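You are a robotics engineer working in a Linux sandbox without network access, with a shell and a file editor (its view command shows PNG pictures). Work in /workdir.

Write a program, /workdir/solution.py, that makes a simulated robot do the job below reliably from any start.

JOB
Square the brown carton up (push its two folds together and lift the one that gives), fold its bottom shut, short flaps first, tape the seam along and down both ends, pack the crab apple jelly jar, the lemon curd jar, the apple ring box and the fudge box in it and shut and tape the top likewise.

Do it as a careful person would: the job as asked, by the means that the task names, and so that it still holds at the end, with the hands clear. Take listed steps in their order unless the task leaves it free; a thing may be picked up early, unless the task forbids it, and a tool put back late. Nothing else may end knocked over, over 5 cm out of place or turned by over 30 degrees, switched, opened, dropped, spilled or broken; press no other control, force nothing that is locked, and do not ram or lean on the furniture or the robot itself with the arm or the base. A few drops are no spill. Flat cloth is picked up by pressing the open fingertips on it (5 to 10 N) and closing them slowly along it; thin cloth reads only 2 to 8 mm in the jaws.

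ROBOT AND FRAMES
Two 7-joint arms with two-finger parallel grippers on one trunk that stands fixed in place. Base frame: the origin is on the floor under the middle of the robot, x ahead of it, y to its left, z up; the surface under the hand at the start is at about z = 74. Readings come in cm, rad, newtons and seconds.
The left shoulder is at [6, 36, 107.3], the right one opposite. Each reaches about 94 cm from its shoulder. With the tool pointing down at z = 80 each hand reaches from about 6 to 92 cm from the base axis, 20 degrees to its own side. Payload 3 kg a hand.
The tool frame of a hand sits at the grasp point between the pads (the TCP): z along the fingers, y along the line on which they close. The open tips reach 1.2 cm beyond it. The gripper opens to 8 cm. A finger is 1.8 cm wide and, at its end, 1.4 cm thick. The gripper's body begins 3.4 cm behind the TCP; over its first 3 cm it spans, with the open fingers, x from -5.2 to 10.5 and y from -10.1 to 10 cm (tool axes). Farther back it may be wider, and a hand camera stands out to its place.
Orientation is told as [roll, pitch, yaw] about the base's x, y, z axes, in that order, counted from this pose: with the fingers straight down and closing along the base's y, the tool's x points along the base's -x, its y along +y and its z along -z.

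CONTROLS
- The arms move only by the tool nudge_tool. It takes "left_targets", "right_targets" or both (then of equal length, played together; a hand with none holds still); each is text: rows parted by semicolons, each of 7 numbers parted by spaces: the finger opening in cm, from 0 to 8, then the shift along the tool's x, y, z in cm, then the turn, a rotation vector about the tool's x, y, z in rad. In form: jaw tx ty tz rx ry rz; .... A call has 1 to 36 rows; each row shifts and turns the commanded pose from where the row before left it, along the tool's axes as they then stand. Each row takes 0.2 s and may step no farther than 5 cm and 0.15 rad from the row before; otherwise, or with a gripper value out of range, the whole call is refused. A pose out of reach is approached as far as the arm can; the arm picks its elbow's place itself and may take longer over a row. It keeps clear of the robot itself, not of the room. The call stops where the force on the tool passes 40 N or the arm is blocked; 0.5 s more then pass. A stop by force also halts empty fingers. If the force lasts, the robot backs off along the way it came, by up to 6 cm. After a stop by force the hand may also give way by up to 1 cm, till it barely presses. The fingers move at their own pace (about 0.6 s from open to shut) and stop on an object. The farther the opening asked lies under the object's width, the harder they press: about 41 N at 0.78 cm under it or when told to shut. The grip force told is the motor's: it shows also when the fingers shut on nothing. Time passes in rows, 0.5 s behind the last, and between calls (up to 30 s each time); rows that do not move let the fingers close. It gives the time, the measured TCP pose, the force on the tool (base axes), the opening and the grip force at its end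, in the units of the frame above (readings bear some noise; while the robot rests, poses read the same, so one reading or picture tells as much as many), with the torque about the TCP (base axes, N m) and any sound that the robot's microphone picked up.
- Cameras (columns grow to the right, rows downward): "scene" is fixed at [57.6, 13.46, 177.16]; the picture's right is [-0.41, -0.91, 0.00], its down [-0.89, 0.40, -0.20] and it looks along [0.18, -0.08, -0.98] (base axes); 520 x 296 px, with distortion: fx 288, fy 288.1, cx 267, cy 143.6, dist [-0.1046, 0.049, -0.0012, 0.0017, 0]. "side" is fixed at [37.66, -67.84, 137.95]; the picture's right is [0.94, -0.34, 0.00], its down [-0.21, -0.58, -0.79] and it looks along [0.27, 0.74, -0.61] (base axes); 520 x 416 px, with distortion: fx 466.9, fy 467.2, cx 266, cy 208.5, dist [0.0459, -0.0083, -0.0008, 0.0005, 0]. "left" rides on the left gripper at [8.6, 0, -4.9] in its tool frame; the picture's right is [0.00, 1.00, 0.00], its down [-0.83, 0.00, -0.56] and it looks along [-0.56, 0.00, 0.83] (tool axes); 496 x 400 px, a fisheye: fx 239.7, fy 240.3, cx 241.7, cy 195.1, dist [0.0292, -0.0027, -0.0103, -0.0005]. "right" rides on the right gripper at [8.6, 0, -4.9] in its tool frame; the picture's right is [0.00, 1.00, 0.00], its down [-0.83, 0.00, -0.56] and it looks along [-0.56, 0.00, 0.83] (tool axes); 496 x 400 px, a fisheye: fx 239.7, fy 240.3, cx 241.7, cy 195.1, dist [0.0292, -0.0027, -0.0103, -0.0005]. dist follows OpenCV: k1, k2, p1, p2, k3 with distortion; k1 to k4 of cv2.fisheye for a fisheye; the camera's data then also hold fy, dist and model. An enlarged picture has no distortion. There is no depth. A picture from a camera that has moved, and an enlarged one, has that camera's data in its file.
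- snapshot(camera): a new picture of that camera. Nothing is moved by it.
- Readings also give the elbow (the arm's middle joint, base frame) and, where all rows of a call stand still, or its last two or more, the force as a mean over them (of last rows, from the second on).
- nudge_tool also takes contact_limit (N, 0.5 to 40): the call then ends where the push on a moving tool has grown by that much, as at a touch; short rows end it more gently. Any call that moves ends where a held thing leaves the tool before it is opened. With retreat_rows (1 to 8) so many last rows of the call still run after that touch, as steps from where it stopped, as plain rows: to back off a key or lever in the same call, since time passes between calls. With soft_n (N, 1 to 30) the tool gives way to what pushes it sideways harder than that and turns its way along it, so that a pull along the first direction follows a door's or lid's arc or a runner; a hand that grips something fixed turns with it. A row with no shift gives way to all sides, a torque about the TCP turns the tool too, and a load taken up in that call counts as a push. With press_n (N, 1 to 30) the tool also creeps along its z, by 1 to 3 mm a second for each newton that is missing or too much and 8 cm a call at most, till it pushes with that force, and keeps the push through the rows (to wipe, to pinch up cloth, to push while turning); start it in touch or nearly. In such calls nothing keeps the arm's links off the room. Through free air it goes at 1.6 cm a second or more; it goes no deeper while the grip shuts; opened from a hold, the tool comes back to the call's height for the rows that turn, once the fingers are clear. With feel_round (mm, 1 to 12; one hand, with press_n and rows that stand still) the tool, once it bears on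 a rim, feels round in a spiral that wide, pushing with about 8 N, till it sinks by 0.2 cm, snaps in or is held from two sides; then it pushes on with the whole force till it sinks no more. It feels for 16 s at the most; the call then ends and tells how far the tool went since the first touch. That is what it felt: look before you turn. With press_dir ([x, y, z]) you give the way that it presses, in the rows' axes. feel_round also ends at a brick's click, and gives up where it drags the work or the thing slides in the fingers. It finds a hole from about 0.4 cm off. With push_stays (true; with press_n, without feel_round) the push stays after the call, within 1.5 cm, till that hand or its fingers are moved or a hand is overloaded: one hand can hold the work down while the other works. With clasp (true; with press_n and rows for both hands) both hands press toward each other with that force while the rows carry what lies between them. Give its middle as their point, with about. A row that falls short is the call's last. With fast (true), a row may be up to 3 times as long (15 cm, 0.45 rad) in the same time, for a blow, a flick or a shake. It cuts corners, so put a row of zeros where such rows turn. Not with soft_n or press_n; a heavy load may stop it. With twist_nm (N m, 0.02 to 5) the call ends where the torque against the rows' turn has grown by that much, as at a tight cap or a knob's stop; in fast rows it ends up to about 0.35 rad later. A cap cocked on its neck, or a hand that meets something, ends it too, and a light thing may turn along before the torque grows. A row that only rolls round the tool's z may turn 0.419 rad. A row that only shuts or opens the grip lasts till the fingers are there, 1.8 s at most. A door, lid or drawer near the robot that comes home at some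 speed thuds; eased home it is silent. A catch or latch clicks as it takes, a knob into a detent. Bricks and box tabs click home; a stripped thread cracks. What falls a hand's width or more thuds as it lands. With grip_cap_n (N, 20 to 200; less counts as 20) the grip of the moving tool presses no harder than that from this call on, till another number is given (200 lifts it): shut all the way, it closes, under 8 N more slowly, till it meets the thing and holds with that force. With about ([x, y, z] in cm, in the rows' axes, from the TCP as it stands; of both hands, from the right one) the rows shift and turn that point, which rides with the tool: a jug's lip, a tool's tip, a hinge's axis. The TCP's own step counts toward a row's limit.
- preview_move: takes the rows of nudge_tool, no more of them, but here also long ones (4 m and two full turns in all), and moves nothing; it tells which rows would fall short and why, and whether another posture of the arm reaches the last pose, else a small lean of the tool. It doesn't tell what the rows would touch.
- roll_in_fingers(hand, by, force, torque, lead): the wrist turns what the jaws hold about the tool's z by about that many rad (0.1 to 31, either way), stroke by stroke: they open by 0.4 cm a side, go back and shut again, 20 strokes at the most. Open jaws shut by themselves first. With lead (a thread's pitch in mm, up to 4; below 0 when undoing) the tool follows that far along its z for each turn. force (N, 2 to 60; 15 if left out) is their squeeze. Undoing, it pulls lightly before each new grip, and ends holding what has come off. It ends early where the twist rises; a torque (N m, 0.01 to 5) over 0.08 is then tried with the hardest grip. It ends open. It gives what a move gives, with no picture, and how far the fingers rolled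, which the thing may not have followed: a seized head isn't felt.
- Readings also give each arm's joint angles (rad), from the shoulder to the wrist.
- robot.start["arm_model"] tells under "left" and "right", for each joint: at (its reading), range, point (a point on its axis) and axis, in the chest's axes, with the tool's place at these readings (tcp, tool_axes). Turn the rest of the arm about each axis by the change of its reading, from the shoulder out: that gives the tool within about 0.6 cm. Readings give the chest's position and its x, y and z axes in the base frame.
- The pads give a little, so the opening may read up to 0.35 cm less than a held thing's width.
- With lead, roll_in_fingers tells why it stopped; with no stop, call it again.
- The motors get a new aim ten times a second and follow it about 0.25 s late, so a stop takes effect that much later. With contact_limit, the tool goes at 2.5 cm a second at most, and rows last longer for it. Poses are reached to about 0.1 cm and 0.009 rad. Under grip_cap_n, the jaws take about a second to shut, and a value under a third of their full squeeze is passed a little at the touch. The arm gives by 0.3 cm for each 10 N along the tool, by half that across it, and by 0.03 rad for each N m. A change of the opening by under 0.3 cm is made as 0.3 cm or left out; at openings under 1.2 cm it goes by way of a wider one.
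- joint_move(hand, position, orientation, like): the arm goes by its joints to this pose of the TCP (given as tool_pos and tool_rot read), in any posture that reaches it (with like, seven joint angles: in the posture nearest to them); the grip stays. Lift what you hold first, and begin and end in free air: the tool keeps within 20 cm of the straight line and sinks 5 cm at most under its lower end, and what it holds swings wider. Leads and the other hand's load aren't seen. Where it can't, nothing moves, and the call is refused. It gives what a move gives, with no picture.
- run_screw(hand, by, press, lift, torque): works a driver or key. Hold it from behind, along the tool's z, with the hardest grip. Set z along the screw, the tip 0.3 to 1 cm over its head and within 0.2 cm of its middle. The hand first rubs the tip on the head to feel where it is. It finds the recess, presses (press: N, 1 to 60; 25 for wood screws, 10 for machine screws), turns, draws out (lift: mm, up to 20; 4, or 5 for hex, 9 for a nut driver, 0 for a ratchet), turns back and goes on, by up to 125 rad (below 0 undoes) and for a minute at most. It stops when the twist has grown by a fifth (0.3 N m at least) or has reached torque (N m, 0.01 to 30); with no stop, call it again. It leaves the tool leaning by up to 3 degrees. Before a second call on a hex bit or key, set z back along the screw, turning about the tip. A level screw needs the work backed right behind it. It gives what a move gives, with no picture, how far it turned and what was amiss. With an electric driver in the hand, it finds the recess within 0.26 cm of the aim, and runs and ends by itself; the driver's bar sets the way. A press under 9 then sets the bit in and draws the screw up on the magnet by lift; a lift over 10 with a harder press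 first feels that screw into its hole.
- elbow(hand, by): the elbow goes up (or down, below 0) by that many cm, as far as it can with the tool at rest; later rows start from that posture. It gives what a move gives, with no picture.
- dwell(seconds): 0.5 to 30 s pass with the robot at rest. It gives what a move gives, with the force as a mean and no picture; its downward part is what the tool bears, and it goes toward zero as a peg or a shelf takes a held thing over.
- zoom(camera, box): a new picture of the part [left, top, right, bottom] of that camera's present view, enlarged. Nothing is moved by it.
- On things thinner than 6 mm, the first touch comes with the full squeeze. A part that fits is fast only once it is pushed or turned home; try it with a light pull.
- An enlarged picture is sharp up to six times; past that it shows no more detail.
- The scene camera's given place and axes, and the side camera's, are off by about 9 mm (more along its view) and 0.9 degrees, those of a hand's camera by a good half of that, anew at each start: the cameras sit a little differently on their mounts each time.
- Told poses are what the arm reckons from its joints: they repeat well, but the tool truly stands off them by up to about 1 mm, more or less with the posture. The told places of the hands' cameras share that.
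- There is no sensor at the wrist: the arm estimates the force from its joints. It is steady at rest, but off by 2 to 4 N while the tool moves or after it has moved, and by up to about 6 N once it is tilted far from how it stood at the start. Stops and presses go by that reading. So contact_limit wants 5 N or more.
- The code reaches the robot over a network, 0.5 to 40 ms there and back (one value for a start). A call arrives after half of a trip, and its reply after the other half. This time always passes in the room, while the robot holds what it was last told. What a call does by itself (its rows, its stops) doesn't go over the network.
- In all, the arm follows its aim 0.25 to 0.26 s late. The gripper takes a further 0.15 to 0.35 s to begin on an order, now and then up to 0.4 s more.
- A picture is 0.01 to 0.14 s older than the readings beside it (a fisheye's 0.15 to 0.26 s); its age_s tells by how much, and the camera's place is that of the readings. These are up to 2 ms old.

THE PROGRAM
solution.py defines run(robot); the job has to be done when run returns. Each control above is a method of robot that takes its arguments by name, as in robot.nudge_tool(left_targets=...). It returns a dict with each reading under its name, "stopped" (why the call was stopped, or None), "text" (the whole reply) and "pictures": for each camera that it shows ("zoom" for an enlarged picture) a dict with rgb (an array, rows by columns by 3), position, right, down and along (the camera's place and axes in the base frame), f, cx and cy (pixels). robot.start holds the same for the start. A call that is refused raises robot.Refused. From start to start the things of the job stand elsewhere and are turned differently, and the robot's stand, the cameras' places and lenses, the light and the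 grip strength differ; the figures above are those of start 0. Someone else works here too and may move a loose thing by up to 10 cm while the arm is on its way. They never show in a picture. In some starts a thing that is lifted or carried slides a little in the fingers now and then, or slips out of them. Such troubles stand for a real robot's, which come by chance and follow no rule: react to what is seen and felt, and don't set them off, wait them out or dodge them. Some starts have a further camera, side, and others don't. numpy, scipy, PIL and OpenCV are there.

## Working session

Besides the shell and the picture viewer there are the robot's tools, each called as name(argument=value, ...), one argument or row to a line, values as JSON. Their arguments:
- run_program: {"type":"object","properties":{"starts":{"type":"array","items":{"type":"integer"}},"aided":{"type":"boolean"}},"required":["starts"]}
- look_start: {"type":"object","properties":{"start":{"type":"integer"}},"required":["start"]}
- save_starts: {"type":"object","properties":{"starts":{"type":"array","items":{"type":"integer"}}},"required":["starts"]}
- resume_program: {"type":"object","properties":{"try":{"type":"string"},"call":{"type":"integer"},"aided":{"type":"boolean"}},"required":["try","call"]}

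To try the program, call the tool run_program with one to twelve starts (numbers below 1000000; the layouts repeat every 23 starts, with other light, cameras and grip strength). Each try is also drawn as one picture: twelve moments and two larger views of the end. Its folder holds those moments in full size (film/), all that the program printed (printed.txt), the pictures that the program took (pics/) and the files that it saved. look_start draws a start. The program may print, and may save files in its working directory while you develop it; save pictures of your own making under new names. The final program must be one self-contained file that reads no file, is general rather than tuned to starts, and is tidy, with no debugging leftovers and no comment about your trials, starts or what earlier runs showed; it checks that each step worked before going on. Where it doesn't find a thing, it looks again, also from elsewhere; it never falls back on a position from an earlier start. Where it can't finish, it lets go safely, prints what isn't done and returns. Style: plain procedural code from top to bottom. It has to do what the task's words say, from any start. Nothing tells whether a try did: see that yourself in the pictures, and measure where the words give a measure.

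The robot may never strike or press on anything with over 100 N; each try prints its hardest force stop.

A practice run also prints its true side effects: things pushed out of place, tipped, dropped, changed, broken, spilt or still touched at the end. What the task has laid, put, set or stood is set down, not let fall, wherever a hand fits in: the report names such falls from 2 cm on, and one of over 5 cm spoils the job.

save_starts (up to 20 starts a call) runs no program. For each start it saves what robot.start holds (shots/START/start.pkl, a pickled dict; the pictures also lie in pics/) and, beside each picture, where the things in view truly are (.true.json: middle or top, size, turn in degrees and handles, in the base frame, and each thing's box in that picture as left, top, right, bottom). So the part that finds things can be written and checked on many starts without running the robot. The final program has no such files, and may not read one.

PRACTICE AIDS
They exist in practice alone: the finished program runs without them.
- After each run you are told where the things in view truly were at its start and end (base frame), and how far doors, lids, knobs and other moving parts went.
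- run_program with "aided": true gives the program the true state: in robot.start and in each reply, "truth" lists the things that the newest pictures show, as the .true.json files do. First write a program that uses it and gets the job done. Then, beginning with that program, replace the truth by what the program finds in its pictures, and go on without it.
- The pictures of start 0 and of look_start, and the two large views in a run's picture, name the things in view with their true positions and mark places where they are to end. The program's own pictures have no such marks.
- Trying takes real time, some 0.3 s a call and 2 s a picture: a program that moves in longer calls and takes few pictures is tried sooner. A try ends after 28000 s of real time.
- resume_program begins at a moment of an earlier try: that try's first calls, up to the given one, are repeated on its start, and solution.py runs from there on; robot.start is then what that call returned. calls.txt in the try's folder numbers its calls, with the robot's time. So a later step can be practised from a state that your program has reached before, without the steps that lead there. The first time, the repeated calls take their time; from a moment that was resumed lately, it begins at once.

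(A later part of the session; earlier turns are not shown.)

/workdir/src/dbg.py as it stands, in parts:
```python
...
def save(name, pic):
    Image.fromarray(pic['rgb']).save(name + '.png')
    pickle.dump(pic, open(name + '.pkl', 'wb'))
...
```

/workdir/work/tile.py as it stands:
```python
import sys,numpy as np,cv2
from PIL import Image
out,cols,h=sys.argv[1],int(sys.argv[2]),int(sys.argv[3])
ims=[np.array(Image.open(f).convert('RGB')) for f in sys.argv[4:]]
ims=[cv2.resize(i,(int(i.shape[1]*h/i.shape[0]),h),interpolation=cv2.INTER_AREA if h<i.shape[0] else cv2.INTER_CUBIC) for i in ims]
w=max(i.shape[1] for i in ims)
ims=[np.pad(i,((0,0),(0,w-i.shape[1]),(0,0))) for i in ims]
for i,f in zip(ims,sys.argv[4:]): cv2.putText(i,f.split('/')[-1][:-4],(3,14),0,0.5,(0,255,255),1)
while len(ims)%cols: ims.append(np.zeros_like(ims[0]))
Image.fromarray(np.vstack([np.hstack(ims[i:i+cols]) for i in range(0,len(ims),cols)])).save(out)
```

```bash
cd /workdir; cat src/c_steps.py; cat src/dbg.py
```

```text
# ---------------------------------------------------------------- the carton

LONG, SHORT, WALL, FLAP, CARD = 21.0, 15.0, 9.6, 7.5, 0.35
WORK = np.array([69.0, -3.0, 45.0])     # where both arms reach all flaps and the whole seam


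def carry_by_flap(place, goal, hinge):
    """Slide the open carton to another place by one of its upright long flaps."""
    def hold(q, z):
        return at(q, 0, -SHORT / 2 - CARD / 2, hinge + FLAP + z), down(q[2])

    travel({'right': hold(place, 3)}, hinge + FLAP + 5, jaw=4)
    go('right', hold(place, -1.5), step=1.5)
    go('right', jaw=0, grip_cap_n=20)
    go('right', *[hold(place + (goal - place) * t, -1.3) for t in np.linspace(0, 1, 7)], step=1.0, turn=0.06)
    go('right', hold(goal, -1.5))
    go('right', jaw=4)
    go('right', hold(goal, 5))


def short_flap_pose(place, hinge, side, angle, radius, off=0.0):
    """The outside of one open finger on a short flap, so far from its hinge; the hand stays between the long flaps."""
    r = rot(heading(place[2]), -25) @ down(place[2] + (100 if side > 0 else 90))
    edge = np.interp(angle, [90, 100], [5.4, 4.0])
    a = LONG / 2 - radius * sin(angle) + (CARD + off) * cos(angle) + edge
    z = hinge - 0.4 + radius * cos(angle) + (CARD + off) * sin(angle)
    return at(place, side * (a - edge), -2.0, z) - r @ [-FINGER, edge * side, TIP], r


def fold_shorts(place, hinge, start, most):
    def press(side, angle):
        return short_flap_pose(place, hinge, side, angle, np.interp(angle, [60, 100], [6.0, 4.8]))

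    travel({h: short_flap_pose(place, hinge, SIDE[h], start, 6.0, 2.0) for h in HANDS}, hinge + FLAP + 5, jaw=8)
    log('shorts ready', 's0'); joints('left'); joints('right')
    both(press, np.linspace(start, most, 30), step=0.7)
    wait(12)
    log('shorts down', 's1')
    both(press, np.arange(most, 50, -8), step=1.0)
    follow({h: [shifted(h, 2 * SIDE[h] * heading(place[2]) + 3 * UP), shifted(h, 3 * SIDE[h] * heading(place[2]) + 9 * UP)] for h in HANDS})


def long_flap_tool(place, side, lean):
    return rot(heading(place[2]), -side * lean) @ down(place[2] - side * 90)


def on_long_edge(place, hinge, side, angle, off=-0.1):
    """The ends of the leaning fingers on a long flap's free edge, which folds it without tipping the carton."""
    r = long_flap_tool(place, side, np.interp(angle, [10, 40], [25, 35]))
    edge = at(place, 0, side * (SHORT / 2 - FLAP * sin(angle) + CARD * cos(angle)), hinge + FLAP * cos(angle) + CARD * sin(angle))
    return edge + 0.2 * r[:, 0] - (TIP + off) * r[:, 2], r


def on_long_face(place, hinge, side, angle, radius, off=0.0, along=0.0, lean=35):
    r = long_flap_tool(place, side, lean)
    normal = side * heading(place[2] + 90) * cos(angle) + UP * sin(angle)
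    spot = at(place, along, side * (SHORT / 2 - radius * sin(angle)), hinge + radius * cos(angle))
    return spot + (CARD + off + FINGER * abs(r[:, 0] @ normal)) * normal - TIP * r[:, 2], r


def fold_long(hand, place, hinge, start):
    side = SIDE[hand]
    travel({hand: on_long_edge(place, hinge, side, start, 2.0)}, hinge + FLAP + 5, jaw=4)
    go(hand, *[on_long_edge(place, hinge, side, angle) for angle in np.arange(start, 43, 2)],
       *[on_long_face(place, hinge, side, angle, np.interp(angle, [50, 90], [6.3, 4.2]), np.interp(angle, [60, 90], [0, -0.55]))
         for angle in range(50, 91, 4)], step=0.6)


def fold_longs(place, hinge, start):
    """One hand holds both short flaps down until the first long flap lies on them."""
    def hold(z):
        return at(place, 0, -4.3, hinge + TIP + z), down(place[2] + 90)

    rest('left', height=hinge + FLAP + 5)
    travel({'right': hold(5.5)}, hinge + FLAP + 5, jaw=8)
    go('right', hold(-0.15), step=0.6)
    log('held', 'l0')
    fold_long('left', place, hinge, start)
    log('left long', 'l1')
    go('right', hold(2), hold(9), step=1.5)
    fold_long('right', place, hinge, start)
    wait(10)
    log('right long', 'l2')
    follow({h: [shifted(h, 7 * UP)] for h in HANDS}, step=1.0)


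# ---------------------------------------------------------------- the tape gun

# The gun's frame: x from the handle to the roller, y toward the roll, z up as it lies on the table.
GUN_AXIS = 2.9                                  # height of its middle plane as it lies
ROLLER_AT, ROLLER = np.array([23.55, -3.35, 0.0]), 1.2
GUN_TILT = 30.0                                 # so tilted, the hand's body rests on the handle and the gun cannot droop
GUN_IN_HAND = np.array([[cos(GUN_TILT), 0, sin(GUN_TILT)], [0, -1, 0], [sin(GUN_TILT), 0, -cos(GUN_TILT)]])
GRIP_AT = np.array([5.0, 0.0, 0.35])


def gun_grip(place, lift=0.0):
    return at(place, GRIP_AT[0], 0, GUN_AXIS + GRIP_AT[2] + lift), rot(UP, place[2]) @ GUN_IN_HAND.T


def take_gun(place):
    travel({'left': gun_grip(place, 6)}, 26, jaw=6)
    go('left', gun_grip(place, 1), gun_grip(place), step=1.0)
    log('at gun', 'g0')
    go('left', jaw=0, grip_cap_n=200)
    print('gap', gap('left'), S['now']['left_grip_force'])
    go('left', gun_grip(place, 2), gun_grip(place, 16), step=1.5)


def return_gun(place):
    travel({'left': gun_grip(place, 8)}, 42)
    go('left', gun_grip(place, 1), step=1.5)
    go('left', gun_grip(place), step=0.4)
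    go('left', jaw=6)
    go('left', gun_grip(place, 14))


def gun_pose(place, roller, lean, push=np.zeros(3)):
    """The hand's pose with the roller at a point and the handle leaning ahead, set off so that the roller pushes with a force."""
    ahead = heading(place[2])
    x, y = -UP * cos(lean) - ahead * sin(lean), UP * sin(lean) - ahead * cos(lean)
    gun = np.column_stack([x, y, np.cross(x, y)])
    arm, r = gun @ (ROLLER_AT - GRIP_AT), gun @ GUN_IN_HAND.T
    give = 0.015 * (push + r[:, 2] * (r[:, 2] @ push)) + 0.0003 * np.cross(np.cross(arm, push), arm)
    return roller - arm + give, r


def on_seam(place, hinge, s, push, off=0.0):
    """The gun with its roller s cm along the seam from the middle, round the edges and down the ends."""
    half, radius = LONG / 2 + CARD, ROLLER + off
    bend = np.clip((abs(s) - half) / (ROLLER * math.pi / 2), 0, 1) * 90
    below = max(0.0, abs(s) - half - ROLLER * math.pi / 2)
    normal = np.sign(s) * heading(place[2]) * sin(bend) + UP * cos(bend)
    roller = at(place, np.clip(s, -half, half), 0, hinge + CARD + 0.1 - below) + radius * normal
    return gun_pose(place, roller, np.interp(s, [-12, -8, 3, 10, 13], [-10, -5, 18, 45, 56]), -push * normal)


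def tape(place, hinge):
    def holder(z):
        r = rot(heading(place[2] + 90), -20) @ down(place[2])
        return at(place, -8.5, 0, hinge + z) - r @ [FINGER, 0, TIP], r

    def steady(off):
        return on_long_face(place, hinge, -1, 90, 2.2, off, along=-2.0, lean=38)

    travel({'right': holder(8)}, hinge + FLAP + 4, jaw=8)
    go('right', holder(1.5), step=0.6)
    go('right', jaw=4.5)
    go('right', holder(0.05), step=0.5)
    log('holder', 't0')
    travel({'left': on_seam(place, hinge, 4.5, 0, 4)}, hinge + 27, step=3, turn=0.1); joints('left'); gun_state()
    go('left', on_seam(place, hinge, 4.5, 0, 0.3), step=1.0)
    go('left', on_seam(place, hinge, 4.5, 12), step=0.3)
    log('landed', 't1')
    go('left', *[on_seam(place, hinge, s, 12) for s in np.arange(5, 9.1, 0.5)])
    log('tack', 't2')
    go('left', shifted('left', 13 * UP), step=1.5)
    log('torn')
    go('right', holder(2), holder(8), step=1.5)
    log('let go', 't3')
    travel({'right': steady(4)}, hinge + 8, jaw=8)
    go('right', steady(-0.6), step=0.6)
    log('steady', 't4')
    go('left', on_seam(place, hinge, -9, 0, 5), on_seam(place, hinge, -12, 0, 3), on_seam(place, hinge, -17.5, 0, 2), step=3, turn=0.1); joints('left')
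    go('left', on_seam(place, hinge, -17.5, 10), step=0.4)
    log('near wall', 't5')
    for lo, hi in ((-17.5, -13), (-13, 10), (10, 18.5)):
        go('left', *[on_seam(place, hinge, s, np.interp(abs(s), [10.5, 12.5], [14, 10])) for s in np.arange(lo + 0.5, hi + 0.01, 0.5)])
        log('s %.0f' % hi, 'u%d' % hi)
    joints('left'); gun_state()
    roller = at(place, LONG / 2 + CARD + ROLLER, 0, hinge + 0.45 - 5.77)
    for lean in (42, 39):
        go('left', gun_pose(place, roller, lean, -6 * heading(place[2])), turn=0.04)
        log('cut %d' % lean)
    go('left', shifted('left', 3 * heading(place[2])), shifted('left', 3 * heading(place[2]) + 16 * UP), step=1.5)
    go('right', steady(5), step=1.5)
    log('off', 't6')


def drag(place, goal, top, half):
    """Slide the shut or flat carton to another place with the fingertips of both hands on its top."""
    def hands(side, q):
        return at(q[:3], side * half, 0, top + TIP + q[3]), down(q[2] + 90 + side * 90)

    travel({h: hands(SIDE[h], [*place, 2.0]) for h in HANDS}, top + 12, jaw=7)
    both(hands, [[*place, 0.3], [*place, -0.25]], step=0.6)
    log('pressing', 'd0')
    both(hands, [[*(place + (goal - place) * t), -0.25] for t in np.linspace(0, 1, 9)], step=1.2, turn=0.06)
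    log('dragged', 'd1')
    both(hands, [[*goal, 1.0], [*goal, 6.0]], step=2)


def clasp_pose(place, side, height, roll, apart):
    """Fingertips toward an end wall; the hand is rolled about the carton's length and its wrist is kept off the table."""
    along, lean = heading(place[2]), -12 * cos(roll)
    r = rot(along, roll) @ frame(-side * along, np.cross(-side * along, UP)) @ rot([0, 1, 0], lean)
    return at(place, side * (LONG / 2 + CARD + apart + FINGER * abs(sin(lean))), 0, height) - TIP * r[:, 2], r


def roll_over(place, goal, first, last, start, end):
    """Clasp the end walls at a height, roll the hands from first to last, and set the carton down with the clasp at the end height."""
    def hands(side, q):
        return clasp_pose(q[0], side, *q[1:])

    free, squeeze = 19.0, -0.7
    travel({h: hands(SIDE[h], (place, free, -90, 4)) for h in HANDS}, 30, jaw=5)
    both(hands, [(place, free, roll, 4) for roll in np.linspace(-90, first, 4)] + [(place, start + 1, first, 3)])
    both(hands, [(place, start, first, 1)], step=1.2)
    both(hands, [(place, start, first, squeeze)], step=0.4)
    log('clasped', 'c0'); joints('left'); joints('right')
    both(hands, [(place, 16.5, first, squeeze)], step=1.5)
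    both(hands, [(place + (goal - place) * t, 16.5, first + (last - first) * t, squeeze) for t in np.linspace(0, 1, 37)[1:]], turn=0.1)
    log('rolled', 'c1'); joints('left'); joints('right')
    both(hands, [(goal, end + 1, last, squeeze)], step=1.5)
    both(hands, [(goal, end, last, squeeze), (goal, end, last, 0.6)], step=0.35)
    log('set down', 'c2')
    both(hands, [(goal, end + 0.5, last, 3), (goal, free, last, 4)] + [(goal, free, roll, 4) for roll in np.linspace(last, -90, 5)])


def inside_flap(place, hinge, long, side, angle, off=0.0):
    """A fingertip on the inner face of a flap that is opened outward by an angle."""
    yaw = place[2] + (90 if long else 0) + (0 if side > 0 else 180)
    out = heading(yaw)
    lean = np.interp(angle, [10, 70], [20, 0]) if long else np.interp(angle, [10, 70], [0, -15])
    r = rot(np.cross(UP, out), lean) @ down(yaw + 180)
    normal = UP * sin(angle) - out * cos(angle)
    root = at(place, 0, 0, hinge if long else hinge - 0.4) + out * (SHORT if long else LONG) / 2
    spot = root + 5.5 * (out * sin(angle) + UP * cos(angle))
    return spot + (off + FINGER * abs(r[:, 0] @ normal)) * normal - TIP * r[:, 2], r


def splay(place, hinge, long, most):
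    def hands(side, angle):
        return inside_flap(place, hinge, long, side, angle)

    travel({h: inside_flap(place, hinge, long, SIDE[h], 0, 1.2) for h in HANDS}, hinge + FLAP + 4, jaw=4)
    both(hands, np.arange(0, most + 1, 5), step=0.8)
    wait(3)
    both(hands, np.arange(most, 50, -10), step=1.2)
    follow({h: [shifted(h, 7 * UP)] for h in HANDS})
    log('splayed', 'p2%d' % long)


def outside_flap(place, hinge, long, side, angle, off=0.0):
    """The side of the shut fingers against the edge of a flap that hangs outward, or their tip on its outer face."""
    yaw = place[2] + (90 if long else 0) + (0 if side > 0 else 180)
    out, along = heading(yaw), heading(yaw + 90)
    root = at(place, 0, 0, hinge if long else hinge - 0.4) + out * (SHORT if long else LONG) / 2
    lean = np.interp(angle, [-35, 25], [0, 35 if long else 12])
    swing = np.interp(angle, [-50, -10], [15, 0]) * np.sign(along @ (root - shoulder('left' if side > 0 else 'right')))
    r = rot(along, lean) @ rot(out, swing) @ down(yaw + 180)
    radial, normal = UP * cos(angle) - out * sin(angle), UP * sin(angle) + out * cos(angle)
    sunk = r[:, 2] if angle + lean < 0 else -radial
    return root + FLAP * radial + CARD * normal + 1.7 * sunk + (FINGER + off) * r[:, 0] - TIP * r[:, 2], r


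def raise_flaps(place, hinge, long, start, most):
    def hands(side, angle):
        return outside_flap(place, hinge, long, side, angle)

    travel({h: outside_flap(place, hinge, long, SIDE[h], start, 1.2) for h in HANDS}, hinge + FLAP + 4, jaw=0)
    both(hands, np.linspace(start, most, 21), step=0.8)
    both(hands, np.linspace(most, -25, 5), step=1.2)
    follow({h: [shifted(h, 5 * UP)] for h in HANDS})
    log('raised', 'q2%d' % long)


# ---------------------------------------------------------------- the goods

GOODS = {       # size, place in the carton (along, across, floor), how the hand stands there (turn, lean)
    'fudge box': dict(size=(7.0, 4.5, 4.0), hand='right', spot=(0.3, 1.0, 0.4), turn=-90, lean=15),
    'apple ring box': dict(size=(7.5, 4.0, 6.0), hand='left', spot=(5.9, -1.0, 0.75), turn=-90, lean=0),
    'crab apple jelly jar': dict(size=(5.0, 5.0, 6.2), hand='left', spot=(-5.5, -3.3, 0.75), turn=-90, lean=0),
    'lemon curd jar': dict(size=(5.0, 5.0, 6.2), hand='right', spot=(-5.5, 3.3, 0.75), turn=90, lean=0),
}


def pack(name, where, place):
    good = GOODS[name]
    hand, (_, width, height) = good['hand'], good['size']
    yaw = -30 * SIDE[hand] + wrap(where[2] + 30 * SIDE[hand], 180) if 'box' in name else 0
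    lean, grip = rot([0, 1, 0], good['lean']), height - 0.7

    def take(z):
        return at(where, 0, 0, grip + z), down(yaw) @ lean

    def put(z):
        a, b, floor = good['spot']
        return at(place, a, b, floor + grip + z), down(place[2] + good['turn']) @ lean

    travel({hand: take(4)}, 22, jaw=8)
    go(hand, take(0), step=1.5)
    go(hand, jaw=0, grip_cap_n=20)
    print(name, gap(hand), S['now'][hand + '_grip_force'])
    go(hand, take(3), step=1.5)
    travel({hand: put(13)}, 23, step=3)
    go(hand, put(7), step=1.5); f0 = force(hand)
    go(hand, put(0.25), step=0.5, contact_limit=10)
    T = log('put', 'k' + name[0]); print(S['now']['stopped'], np.round(pose(hand)[0] - put(0)[0], 2), force(hand) - f0)
    go(hand, jaw=width + 1.0)
    go(hand, put(4), put(15), step=2)
    T = truth(hand, 'kk' + name[0]); P = true_place()[0]
    if name in T:
        d = np.array(T[name]['centre']) - at(P, 0, 0, 0); print('  at', np.round([d @ heading(P[2]), d @ heading(P[2] + 90), d[2]], 2), T[name]['tilt'], P)
    rest(hand, height=22)




from PIL import Image
import pickle
def save(name, pic):
    Image.fromarray(pic['rgb']).save(name + '.png')
    pickle.dump(pic, open(name + '.pkl', 'wb'))
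def truth(cam=None, name=None):
    cam = cam or S.setdefault('dcam', 'side')
    try:
        r = S['robot'].snapshot(camera=cam)
    except S['robot'].Refused:
        S['dcam'] = cam = 'scene'; r = S['robot'].snapshot(camera=cam)
    if name: Image.fromarray(r['pictures'][cam]['rgb']).save(name + '.png')
    S['dpic'] = r['pictures'][cam]
    return {t['name'].replace('brown carton ', ''): t for t in r.get('truth', [])}
def truth_all(need):
    T = {}
    for cam in (None, 'scene', 'left', 'right'):
        T.update(truth(cam))
        if need(T): break
    return T
def true_place(T=None, near=45):
    need = lambda T: all(n in T for n in ('front bottom flap', 'back bottom flap')) or all(n in T for n in ('front top flap', 'back top flap'))
    if T is None or not need(T): T = truth_all(need)
    e = 'bottom' if 'front bottom flap' in T and 'back bottom flap' in T else 'top'
    f, b = T['front %s flap' % e], T['back %s flap' % e]
    c = (np.array(f['pivot']) + b['pivot']) / 2
    return np.array([c[0], c[1], near + wrap(bearing(f['axis']) - near, 180)]), c[2] - TABLE
def heard():
    h = S['heard'].replace('heard: ', ' '); S['heard'] = ''
    return h
def log(tag, name=None, cam=None):
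    T = truth(cam, name); r = S['now']
    g = lambda n: '%.0f' % T[n]['now'] if n in T else '?'
    try:
        e = [e for e in ('bottom', 'top') if 'front %s flap' % e in T and 'back %s flap' % e in T]
        pl = (np.round(true_place(T)[0], 1).tolist(), float(round(true_place(T)[1], 1))) if e else ''
    except Exception: pl = ''
    print(tag, 't%.0f' % r['time'], 'B', *[g(k + ' bottom flap') for k in ('left', 'right', 'front', 'back')], 'T', *[g(k + ' top flap') for k in ('left', 'right', 'front', 'back')],
          'w', g('left wall'), pl, 'FL', np.round(force('left')).astype(int).tolist(), 'FR', np.round(force('right')).astype(int).tolist(), heard())
    return T
def joints(h):
    print(h, np.round(pose(h)[0], 1).tolist(), S['now'][h + '_joint angles'])
def project0(pic, pts):
    pts = np.asarray(pts, float)
    c = (pts.reshape(-1, 3) - pic['position']) @ np.array([pic['right'], pic['down'], pic['along']]).T
    return np.column_stack([pic['f'] * c[:, 0] / c[:, 2] + pic['cx'], pic['f'] * c[:, 1] / c[:, 2] + pic['cy']])[0]
def close_up(name, p, half=60, cam=None):
    cam = cam or S.get('dcam', 'side')
    if S.get('dcams', {}).get(cam) is None:
        truth(cam); S.setdefault('dcams', {})[cam] = S['dpic']
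    pic = S['dcams'][cam]
    u, v = project0(pic, p); H, W = pic['rgb'].shape[:2]
    z = S['robot'].zoom(camera=cam, box=[int(x) for x in (max(0, u - half), max(0, v - half * 0.8), min(W, u + half), min(H, v + half * 0.8))])['pictures']['zoom']
    Image.fromarray(z['rgb']).save(name + '.png')
def true_gun():
    g = truth_all(lambda T: 'red tape gun' in T)['red tape gun']
    return np.array([*g['handles'][0][:2], g['yaw']])
def gun_state():
    g = truth_all(lambda T: 'red tape gun' in T)['red tape gun']; p, R = pose('left')
    H = R.T @ (np.array(g['handles'][0]) - p); d = R.T @ (np.array(g['centre']) - g['handles'][0])
    print('gun H', np.round(H, 2), 'want', np.round(GUN_IN_HAND @ -GRIP_AT, 2), 'tilt %.1f' % math.degrees(math.atan2(d[2], d[0])), gap('left'))
def peek(hand, eye, target, name):
    side = np.cross(np.array(target) - eye, UP)
    r = frame(np.asarray(target, float) - eye, side) @ frame([-0.56, 0, 0.83], [0, 1, 0]).T
    travel({hand: (np.asarray(eye, float) - r @ [8.6, 0, -4.9], r)}, 30)
    truth(hand, name)
```

```bash
cd /workdir; ls runs/055_start42; cat runs/055_start42/printed.txt; cat src/t7.py; python3 work/tile.py /tmp/a.png 3 400 runs/055_start42/far.png runs/055_start42/z.png runs/055_start42/u18.png
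```

```text
calls.txt
end.png
far.png
film
film.png
g0.png
l0.png
l1.png
l2.png
l3.png
pics
printed.txt
solution.py
t0.png
t1.png
t2.png
t3.png
t4.png
t5.png
t6.png
u-13.png
u10.png
u18.png
z.png
shorts t595 B 90 90 90 ? T 56 54 -11 -12 w 88 ([68.5, -3.0, 41.3], 9.8) FL [1, -1, 0] FR [0, -1, -2] 
held t606 B 90 90 90 ? T 88 88 -11 -12 w 88 ([68.5, -3.0, 41.3], 9.8) FL [2, 0, 0] FR [2, 0, 2] 
left long t619 B 90 ? 90 90 T 90 90 -11 90 w 88 ([68.4, -3.0, 41.3], 0.2) FL [3, -3, 8] FR [-1, 0, -1] 
right long t644 B 90 ? 90 90 T 90 90 90 90 w 88 ([68.4, -3.0, 41.3], 0.2) FL [2, -2, 8] FR [-2, 0, 5] 
longs t650 B ? 90 90 ? T 88 88 39 39 w 88 ([68.4, -3.0, 41.3], 9.8) FL [1, 1, 0] FR [2, -3, 0] 
at gun t658 B 90 ? ? 90 T 88 88 39 39 w 88 ([68.4, -3.0, 41.3], 9.8) FL [1, -1, 5] FR [0, -3, 0] 
gap 2.21 26.5
holder t671 B ? 90 90 90 T 90 90 87 87 w ? ([68.4, -3.0, 41.3], 0.2) FL [0, -1, -4] FR [-1, -1, 5] 
left [74.8, 3.3, 107.7] [-0.642, 1.009, 1.269, 1.827, -0.358, 0.112, -0.269]
gun H [-4.54 -0.03 -2.17] want [-4.51  0.   -2.2 ] tilt 29.6 2.21
landed t683 B ? 90 90 90 T 90 90 89 89 w ? ([68.4, -3.0, 41.3], 0.2) FL [0, -1, 1] FR [2, 0, 2] 
tack t686 B ? 90 90 90 T 90 90 90 90 w ? ([68.4, -3.0, 41.3], 0.2) FL [-1, -3, 3] FR [0, -1, 1]  rip, rip
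torn t688 B ? 90 90 90 T 90 90 90 90 w ? ([68.4, -3.0, 41.3], 0.2) FL [-1, -1, -4] FR [0, -1, 1]  snap
let go t690 B ? 90 90 90 T 90 90 90 90 w ? ([68.4, -3.0, 41.3], 0.2) FL [-1, -1, -4] FR [0, 0, -2] 
steady t696 B 90 90 90 90 T 90 90 90 90 w ? ([68.4, -3.0, 41.3], 0.2) FL [0, -2, -3] FR [0, -3, 4] 
left [52.6, -16.3, 97.0] [-0.251, 0.881, 1.178, 1.97, -2.443, 0.564, 1.602]
near wall t703 B 90 90 90 90 T 90 90 90 90 w ? ([68.5, -2.9, 41.3], 0.2) FL [-6, -5, -5] FR [2, 0, 4]  rip
s -13 t706 B 90 90 90 90 T 90 90 90 90 w ? ([68.5, -2.9, 41.3], 0.2) FL [-4, -4, -4] FR [3, 0, 4]  rip, rip
s 10 t716 B 90 90 90 90 T 90 90 90 90 w ? ([68.5, -2.9, 41.3], 0.2) FL [-2, -2, 3] FR [2, -1, 4]  rip, rip, rip, rip rip, rip
s 18 t720 B 90 90 90 90 T 90 90 90 90 w ? ([68.5, -3.0, 41.3], 0.2) FL [3, 1, -1] FR [0, -2, 5]  rip, rip, snap, rip
left [86.8, 14.0, 92.2] [-0.532, 1.513, 1.271, 1.173, 0.017, 0.644, -0.585]
gun H [-4.42 -0.13 -2.04] want [-4.51  0.   -2.2 ] tilt 29.4 2.23
cut 42 t722 B 90 90 90 90 T 90 90 90 90 w ? ([68.5, -3.0, 41.3], 0.2) FL [3, 2, -5] FR [1, -1, 4]  snap
cut 39 t724 B 90 90 90 90 T 90 90 90 90 w ? ([68.5, -3.0, 41.3], 0.2) FL [4, 2, -4] FR [1, -1, 4] 
off t728 B ? 90 90 ? T 90 90 90 90 w 88 ([68.5, -3.0, 41.3], 9.8) FL [-1, -1, -4] FR [1, -1, -2] 
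end t753 B ? 90 90 ? T 90 90 90 90 w 88 ([68.5, -3.0, 41.3], 9.8) FL [1, 0, 1] FR [0, -2, -1] 
def run(robot):
    setup(robot)
    try:
        hinge = 9.8
        T = log('shorts')
        fold_longs(true_place()[0], hinge, T['front top flap']['now'])
        rest()
        place = true_place(log('longs', 'l3'))[0]
        g = true_gun()
        take_gun(g)
        tape(place, hinge)
        rest('right')
        return_gun(g)
        rest()
        log('end', 'end')
        peek('left', at(place, 22, 14, 22), at(place, 10, 0, 8), 'far')
        close_up('z', at(place, 0, 0, 8), 90)
    except Failed as e:
        print('FAILED', e); log('f', 'f'); joints('left'); joints('right')
```

View /tmp/a.png

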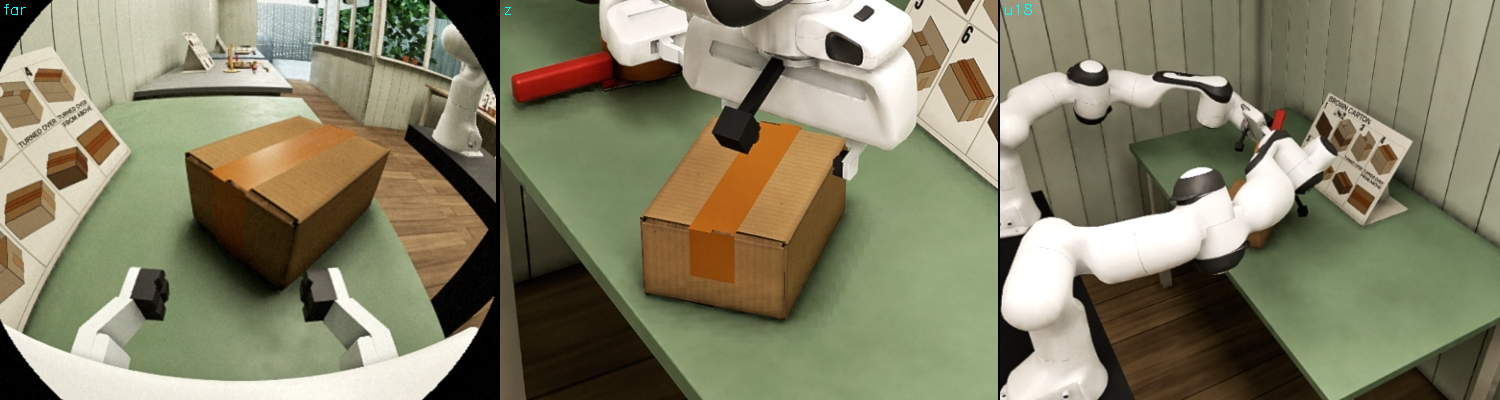

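```bash
cd /workdir; python3 -c "
from PIL import Image
im=Image.open('runs/055_start42/far.png').crop((170,100,400,300)).resize((920,800),Image.LANCZOS)
import numpy as np
a=np.array(im).astype(float); a=np.clip((a/255)**0.65*255,0,255)
Image.fromarray(a.astype('uint8')).save('/tmp/a.png')"; tail -40 runs/055_start42/calls.txt | cut -c1-200
```

```text
344 683.1 s snapshot
345 685.6 s nudge_tool
346 685.7 s snapshot
347 688.2 s nudge_tool
348 688.2 s snapshot
349 690.0 s nudge_tool
350 690.0 s snapshot
351 693.9 s nudge_tool
352 696.0 s nudge_tool
353 696.0 s snapshot
354 701.1 s nudge_tool
355 703.2 s nudge_tool
356 703.3 s snapshot
357 705.8 s nudge_tool
358 705.8 s snapshot
359 713.7 s nudge_tool
360 716.2 s nudge_tool
361 716.3 s snapshot
362 720.4 s nudge_tool
363 720.4 s snapshot
364 720.6 s snapshot
365 722.5 s nudge_tool
366 722.6 s snapshot
367 723.5 s nudge_tool
368 723.5 s snapshot
369 726.7 s nudge_tool
370 728.0 s nudge_tool
371 728.1 s snapshot
372 732.8 s nudge_tool
373 740.9 s nudge_tool
374 742.4 s nudge_tool
375 743.6 s nudge_tool
376 745.7 s nudge_tool
377 747.0 s nudge_tool
378 752.6 s nudge_tool
379 752.6 s snapshot
380 758.7 s nudge_tool
381 758.7 s snapshot
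382 758.9 s snapshot
383 759.0 s zoom
```

View /tmp/a.png

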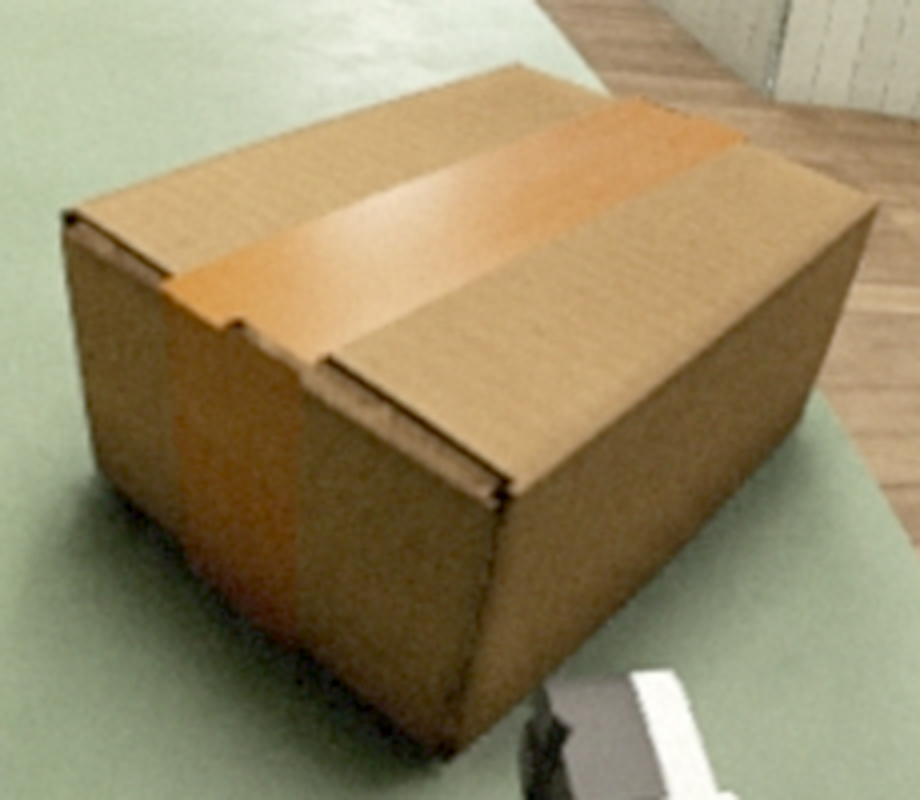

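```bash
cd /workdir; cat work/ex0.py | head -230
```

```text
UP = np.array([0, 0, 1.0])
TZ = 74.0
I = np.interp
def down(yaw):
    return rot(UP, yaw) @ DOWN
def wrap(a, period=360):
    return (a + period / 2) % period - period / 2
def shift_item(hand, p, yaw, top, to, toyaw=None):
    z = max(top - 2.2, TZ + 2.0)
    go(hand, [p[0], p[1], 90], down(yaw), jaw=8, step=4.5)
    go(hand, [p[0], p[1], z])
    go(hand, jaw=0, grip_cap_n=20)
    print('grip', gap(hand), S['now'][hand + '_grip_force'])
    follow({hand: [([p[0], p[1], z + 8], None), ([to[0], to[1], z + 8], down(yaw if toyaw is None else toyaw)), ([to[0], to[1], z + 0.1], None)]})
    go(hand, jaw=8)
    go(hand, [to[0], to[1], 92])
C = {}
def cframe(o, yaw):
    a = rot(UP, yaw) @ [1, 0, 0]
    C.update(o=np.array([o[0], o[1], TZ]), a=a, b=np.cross(UP, a), yaw=yaw)
def cpt(a, b, z):
    return C['o'] + a * C['a'] + b * C['b'] + z * UP
def from_truth(T):
    c = T['brown carton']
    a = rot(UP, c['yaw']) @ [1, 0, 0]
    cframe(np.array(c['centre']) - 10.5 * a, c['yaw'])
EDGE = np.array([-0.88, 0, 1.2])
def Lp(a, z, lean=0):
    M = rot(C['b'], -lean) @ down(C['yaw'])
    return cpt(a, 0, z) - M @ EDGE, M
def Rp(th, pre=0, deep=0.0, lean=0, up=0.0):
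    M = rot(C['b'], lean) @ down(C['yaw'] + 180)
    t = math.radians(th)
    fold = cpt(21 + 15 * math.cos(t), 0, 0.37 + 15 * math.sin(t))
    d = unit(cpt(0, 0, 0.35) - fold)
    return fold + pre * d + deep * M[:, 2] + up * UP - M @ EDGE, M
def Ltop(th, press, a=10.5, b=0):
    t = math.radians(th)
    return cpt(a + 15 * math.cos(t), b, 0.35 + 15 * math.sin(t) + 0.35 + 1.2 - press), down(C['yaw'])
def stop_pose(th, pre):
    lean = I(th, [30, 65], [0, 20]); l = math.radians(lean); t = math.radians(th)
    z = 0.3 + 1.76 * math.sin(l)
    a_tip = min(0, (z - 0.35) / math.tan(t) - 0.35 / math.sin(t)) if th > 45 else 0
    h = z + 5.5 * math.cos(l) + 4.32 * math.sin(l)
    a_box = (h - 0.35) / math.tan(t) - 0.35 / math.sin(t) - (4.32 * math.cos(l) - 5.5 * math.sin(l))
    return Lp(min(a_tip, a_box) + pre, z, lean)
def open_up(top=88):
    follow({'left': [Lp(-1.5, 10), Lp(-1.5, 1.5)], 'right': [Rp(2, -1.5, up=10), Rp(2, -1.5, up=1.5)]}, jaws={'left': 6, 'right': 6})
    follow({'left': [Lp(-1.5, .3), Lp(1.5, .3)], 'right': [Rp(2, -1.5), Rp(2, 1.5)]}, step=0.3)
    pre = lambda t: I(t, [2, 8, 20, 34], [1.5, 1.5, 0.7, 0.0])
    ths = np.arange(4, top + 1, 2)
    for part in (ths[:20], ths[20:30], ths[30:36], ths[36:]):
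        follow({'left': [stop_pose(t, pre(t)) for t in part],
                'right': [Rp(t, pre(t) - I(t, [30, 80], [0, 0.35]), I(t, [16, 40, 70, 86], [0, 1.5, 2.5, 4.5])) for t in part]}, step=1.0)
        pass
def Np(th, pre=0, press=0.0):
    t = math.radians(th)
    p, M = Rp(th, pre)
    return p - press * (math.cos(t) * C['a'] + math.sin(t) * UP), M
def open_up2(top=76):
    follow({'left': [Lp(-1.5, 10), Lp(-1.5, 1.5)], 'right': [Rp(2, -1.5, up=10), Rp(2, -1.5, up=1.5)]}, jaws={'left': 6, 'right': 6})
    follow({'left': [Lp(-1.5, .3), Lp(1.5, .3)], 'right': [Rp(2, -1.5), Rp(2, 1.5)]}, step=0.3)
    pre = lambda t: I(t, [2, 8, 20, 34], [1.5, 1.5, 0.7, 0.2])
    ths = np.arange(4, top + 1, 2)
    for part in (ths[:20], ths[20:30], ths[30:]):
        follow({'left': [stop_pose(t, pre(t)) for t in part], 'right': [Np(t, pre(t), I(t, [30, 70], [0, 0.2])) for t in part]}, step=1.0)
        pass
def clasp_poses(mid, yaw, grip, done, half, tilt=12, r0=-15):
    a = rot(UP, yaw) @ [1, 0, 0]; b = np.cross(UP, a)
    turn = rot(-a, done)
    t = math.radians(tilt); out = {}
    for h, s in (('left', 1), ('right', -1)):
        z = s * a * math.cos(t) - UP * math.sin(t); x = s * a * math.sin(t) + UP * math.cos(t)
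        M = rot(-a, r0 + done) @ np.column_stack([x, np.cross(z, x), z])
        out[h] = (np.array(mid) + turn @ (grip[0] * b + grip[1] * UP) - s * half * a - M @ [0.88, 0, 1.2], M)
    return out
def both(seq, **kw):
    return follow({h: [q[h] for q in seq] for h in ('left', 'right')}, **kw)
def roll90(xy, yaw, h0, h1, grip, to=None, tag='', jaw=4, sq=0.7):
    to = xy if to is None else to
    P = lambda xy, h, roll, half: clasp_poses([xy[0], xy[1], TZ + h], yaw, grip, roll, half)
    w = 10.85 - sq
    both([P(xy, h0 + 14, 0, 17), P(xy, h0, 0, 15)], jaws={'left': jaw, 'right': jaw}, step=2)
    both([P(xy, h0, 0, 12)], step=1.5)
    both([P(xy, h0, 0, w)], step=0.3)
    walls('clasped', CAM, tag + 'c0')
    both([P(xy, 16.5, 0, w)], step=1.5)
    walls('lifted', CAM, tag + 'c1')
    for k in range(3):
        both([P(np.array(xy) + (np.array(to) - xy) * r / 90, 16.5, r, w) for r in range(30 * k + 5, 30 * k + 31, 5)], step=1.5)
        walls('rolled', CAM, tag + 'r%d' % k)
    both([P(to, h1 + 1, 90, w)], step=1.5)
    both([P(to, h1, 90, w)], step=0.3)
    walls('down', CAM)
    both([P(to, h1, 90, 11.5)], step=0.3)
    both([P(to, h1, 90, 15), P(to, h1 + 12, 90, 17)])
    walls('free', CAM, tag + 'c2')
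def prep19():
    shift_item('right', [72.1, -30.3], wrap(-144, 180), 78, [68, -56], 0)
    shift_item('right', [60.6, -26.9], 0, 80.2, [58, -56])
    shift_item('left', [79.4, 26.6], wrap(-119, 180), 80, [72, 55], 0)
    shift_item('left', [56.5, 19.7], 0, 80.2, [60, 55])
    go('left', [62, 25, 98], down(-60))
    cframe([73, 18], -90)
    follow({'left': [(cpt(7, 0, 10), down(-90)), (cpt(7, 0, 3), None)], 'right': [(cpt(29, 0, 10), down(90)), (cpt(29, 0, 3), None)]}, jaws={'left': 6, 'right': 6})
    follow({'left': [(cpt(7, 0, 1.9), None)], 'right': [(cpt(29, 0, 1.9), None)]}, step=0.4)
    cframe([66, 5], -90)
    follow({'left': [(cpt(7, 0, 1.9), down(-90))], 'right': [(cpt(29, 0, 1.9), down(90))]}, step=1.5)
    follow({'left': [(cpt(7, 0, 12), None)], 'right': [(cpt(29, 0, 12), None)]})
    cframe([66.2, 5.1], -90)
def square19():
    open_up2(80)
    ths = range(82, 93, 2)
    follow({'left': [stop_pose(t, 0.2) for t in ths], 'right': [Np(t, 0.2, I(t, [80, 92], [0.2, 0.55])) for t in ths]}, step=1.0)
    p, r = S['cmd']['left']
    follow({'left': [(p - 2 * C['a'], None)]}, step=0.5)
    follow({'left': [(p - 3 * C['a'] + 8 * UP, None), (p - 16 * C['a'] + 20 * UP, down(-90))]})
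    follow({'right': [Np(t, 0.2, 0.5) for t in range(94, 135, 2)]}, step=1.0)
    walls('over', 'scene')
    wait(1)
    follow({'right': [Np(t, 0.2, I(t, [90, 120], [0, 0.4])) for t in range(132, 89, -2)]}, step=1.0)
    go('right', S['cmd']['right'][0] + 2 * UP, step=0.5)
    go('right', S['cmd']['right'][0] + 5 * UP)
    return walls('square', 'scene')
CAM = 'scene'
B = {}
def bframe(x, y, yaw, hinge):
    a = rot(UP, yaw) @ [1, 0, 0]
    B.update(o=np.array([x, y, TZ + hinge]), a=a, b=np.cross(UP, a), yaw=yaw)
def bpt(a, b, z):
    return B['o'] + a * B['a'] + b * B['b'] + z * UP
def flaps(tag='', cam='side', name=None, end='bottom'):
    T = truth(cam, name); r = S['now']
    g = lambda n: '%.0f' % T[n]['now'] if n in T else '?'
    w = [n for n in ('left wall', 'back wall', 'right wall') if n in T]
    print(tag, (r.get('stopped') or '')[:60], ' '.join(k[0] + g('%s %s flap' % (k, end)) for k in ('left', 'right', 'front', 'back')), '| other', ' '.join(g('%s %s flap' % (k, 'top' if end == 'bottom' else 'bottom')) for k in ('left', 'right', 'front', 'back')),
          (w[0][:2], T[w[0]]['centre'], T[w[0]]['now']) if w else '', '| L', np.round(r['left_tool_pos'], 1).tolist(), r['left_contact_force'], 'R', np.round(r['right_tool_pos'], 1).tolist(), r['right_contact_force'])
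    return T
def short_pose(phi, rad, lean=25, off=2.0, back=0.0):
    out = {}
    for h, s in (('left', -1), ('right', 1)):
        M = rot(B['a'], lean) @ down(B['yaw'] + 270)
        f = math.radians(phi)
        tip = bpt(s * (10.5 - rad * math.sin(f) + (0.35 + back) * math.cos(f)), off, -0.4 + rad * math.cos(f) + (0.35 + back) * math.sin(f))
        out[h] = (tip + s * B['a'] * (5.4 if phi <= 90 else I(phi, [90, 100], [5.4, 4.0])) - M @ [-0.88, 0, 1.2], M)
    return out
def long_pose(phi, rad=6.0, lean=35, back=0.0, along=0.0):
    out = {}
    for h, s in (('left', 1), ('right', -1)):
        M = rot(B['a'], -s * lean) @ down(B['yaw'] - s * 90)
        f = math.radians(phi)
        tip = bpt(along, s * (7.5 - rad * math.sin(f) + (0.35 + back) * math.cos(f)), rad * math.cos(f) + (0.35 + back) * math.sin(f))
        out[h] = (tip - M @ [-0.88 if phi < 90 - lean else 0.88, 0, 1.2] + (0 if phi < 90 - lean else M[:, 0] * 1.76 * I(phi, [90 - lean, 90], [1, 0.6])), M)
    return out
def long1(s, phi, rad=6.0, lean=40, back=0.0, along=0.0):
    M = rot(B['a'], -s * lean) @ down(B['yaw'] - s * 90)
    f = math.radians(phi)
    n = s * B['b'] * math.cos(f) + UP * math.sin(f)
    at = bpt(along, s * (7.5 - rad * math.sin(f)), rad * math.cos(f)) + (0.35 + back) * n
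    mid = at + n * 0.88 * abs(M[:, 0] @ n)
    return mid - 1.2 * M[:, 2], M
def ramp(s, phi, lean=25, bias=0.2, press=0.1, along=0.0):
    M = rot(B['a'], -s * lean) @ down(B['yaw'] - s * 90)
    f = math.radians(phi)
    n = s * B['b'] * math.cos(f) + UP * math.sin(f)
    at = bpt(along, s * (7.5 - 7.5 * math.sin(f)), 7.5 * math.cos(f)) + 0.35 * n
    return at + bias * M[:, 0] - (1.2 - press) * M[:, 2], M
```

```bash
cd /workdir; cat work/lib.py | sed -n '/def project/,$p'; ls work; cat runs/023_start42/printed.txt | head -60; tail -30 runs/023_start42/solution.py
```

```text
def project(pic, pts):
    pts = np.asarray(pts, float)
    c = (pts.reshape(-1, 3) - pic['position']) @ np.array([pic['right'], pic['down'], pic['along']]).T
    d = pic.get('dist')
    if pic.get('model') == 'fisheye':
        r = np.hypot(c[:, 0], c[:, 1]) + 1e-9
        t = np.arctan2(r, c[:, 2])
        k = t * (1 + d[0] * t**2 + d[1] * t**4 + d[2] * t**6 + d[3] * t**8) / r
        x, y = c[:, 0] * k, c[:, 1] * k
    else:
        x, y = c[:, 0] / c[:, 2], c[:, 1] / c[:, 2]
        if d is not None:
            q = x * x + y * y
            k = 1 + d[0] * q + d[1] * q * q + d[4] * q**3
            x, y = x * k + 2 * d[2] * x * y + d[3] * (q + 2 * x * x), y * k + d[2] * (q + 2 * y * y) + 2 * d[3] * x * y
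    return np.column_stack([pic['f'] * x + pic['cx'], pic.get('fy', pic['f']) * y + pic['cy']]).reshape(pts.shape[:-1] + (2,))


CAM_AT = np.array([8.6, 0.0, -4.9])
CAM_ALONG = np.array([-0.56, 0.0, 0.83])


def aim(eye, target, side):
    """Tool pose that puts the hand's camera at eye, looking at target, with the picture's right along side."""
    r = frame(np.asarray(target, float) - eye, side) @ frame(CAM_ALONG, [0, 1, 0]).T
    return np.asarray(eye, float) - r @ CAM_AT, r
col.py
dbg.py
e1.py
e10.py
e11.py
e12.py
e13.py
e14.py
e15.py
e16.py
e17.py
e18.py
e19.py
e2.py
e20.py
e21.py
e22.py
e3.py
e4.py
e5.py
e6.py
e7.py
e8.py
e9.py
ex0.py
gun0.py
k1.py
k2.py
k3.py
k4.py
k5.py
k6.py
k7.py
k8.py
kin.py
lay.py
lib.py
mk.sh
montage.py
om.py
om2.py
ortho.py
scene_m0.png
scene_m1.png
sq0.py
t.png
tile.py
['scene', 'right', 'left', 'side']
grip 4.33 16.0
grip 4.98 16.5
grip 3.93 15.8
grip 4.98 16.2
over  le [66.3, 10.0, 79.5] 135 ri [66.2, -11.2, 79.8] 135 ba [66.3, 4.7, 85.1] 45 | L [66.2, 24.9, 96.0] [0.9, 0.0, 0.4] R [66.4, -6.7, 86.4] [0.6, -5.2, 9.3]
square  le [66.1, 3.5, 81.8] 84 ri [66.1, -17.9, 81.8] 84 ba [66.1, -8.0, 89.5] 96 | L [66.2, 24.9, 95.9] [0.7, 0.3, 0.6] R [66.2, -16.6, 97.4] [2.0, -1.4, -1.4]
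clasped  le [66.0, 5.2, 81.9] 90 ri [66.1, -16.1, 81.9] 90 ba [66.1, -5.5, 89.5] 90 | L [66.5, 6.9, 84.2] [-2.0, 9.0, 2.7] R [66.5, -17.8, 84.3] [-2.3, -11.0, -1.0]
lifted  le [66.0, 5.2, 90.4] 90 ri [66.1, -16.2, 90.5] 90 ba [66.1, -5.5, 98.1] 90 br [66.1, -5.5, 82.8] 0 | L [66.5, 6.9, 92.7] [-0.6, 8.3, -1.2] R [66.5, -17.8, 92.9] [-3.4, -12.9, -2.6]
rolled  le [64.0, 6.0, 83.4] 68 ri [67.9, -14.6, 87.7] 68 ba [67.3, -5.4, 93.0] 112 | L [66.9, 6.3, 92.4] [-1.1, -0.3, 0.6] R [67.0, -17.3, 92.5] [-2.2, -3.1, -0.1]
rolled  le [62.7, 7.9, 81.5] 71 ri [67.3, -12.9, 81.4] 71 ba [65.5, -4.9, 88.7] 109 | L [66.9, 6.3, 91.5] [0.5, -2.2, 0.9] R [67.0, -17.3, 91.6] [-2.0, -0.4, -0.6]
rolled  le [61.4, 8.9, 81.0] 60 ri [66.6, -11.7, 80.8] 60 ba [64.9, -5.0, 87.5] 120 | L [66.4, 6.2, 90.3] [0.9, -1.2, 2.6] R [66.6, -17.2, 90.4] [-1.5, -1.8, -0.5]
down  le [60.5, 10.6, 78.9] 35 ri [67.0, -9.6, 78.6] 35 ba [65.6, -5.3, 83.2] 145 | L [66.4, 6.2, 86.0] [-0.6, -2.2, 3.5] R [66.5, -17.2, 86.1] [-0.2, -0.3, 2.1]
free  le [59.5, 15.5, 80.4] 52 ri [67.9, -4.1, 80.1] 52 ba [65.5, 1.5, 86.3] 128 | L [66.5, 13.0, 98.0] [0.4, -0.2, -0.1] R [66.6, -24.0, 98.1] [-1.5, -2.2, 1.5]
    cframe([66, 5], -90)
    follow({'left': [(cpt(7, 0, 1.9), down(-90))], 'right': [(cpt(29, 0, 1.9), down(90))]}, step=1.5)
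    follow({'left': [(cpt(7, 0, 12), None)], 'right': [(cpt(29, 0, 12), None)]})
    cframe([66.2, 5.1], -90)
def square19():
    open_up2(80)
    ths = range(82, 93, 2)
    follow({'left': [stop_pose(t, 0.2) for t in ths], 'right': [Np(t, 0.2, I(t, [80, 92], [0.2, 0.55])) for t in ths]}, step=1.0)
    p, r = S['cmd']['left']
    follow({'left': [(p - 2 * C['a'], None)]}, step=0.5)
    follow({'left': [(p - 3 * C['a'] + 8 * UP, None), (p - 16 * C['a'] + 20 * UP, down(-90))]})
    follow({'right': [Np(t, 0.2, 0.5) for t in range(94, 135, 2)]}, step=1.0)
    walls('over', 'scene')
    wait(1)
    follow({'right': [Np(t, 0.2, I(t, [90, 120], [0, 0.4])) for t in range(132, 89, -2)]}, step=1.0)
    go('right', S['cmd']['right'][0] + 2 * UP, step=0.5)
    go('right', S['cmd']['right'][0] + 5 * UP)
    return walls('square', 'scene')
CAM = 'scene'
def run(robot):
    setup(robot)
    print(list(robot.start['pictures']))
    prep19()
    square19()
    go('right', [64, -30, 100], down(60))
    go('left', [64, 16, 100], down(-60))
    q = clasp_poses([66.2, -5.5, TZ + 22], -90, (0, 2.5), 0, 17)
    for h in q:
        jump(h, *q[h])
    roll90([66.2, -5.5], -90, 7.85, 12.3, (0, 2.5), to=[64, -5.5], sq=0.55)
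```

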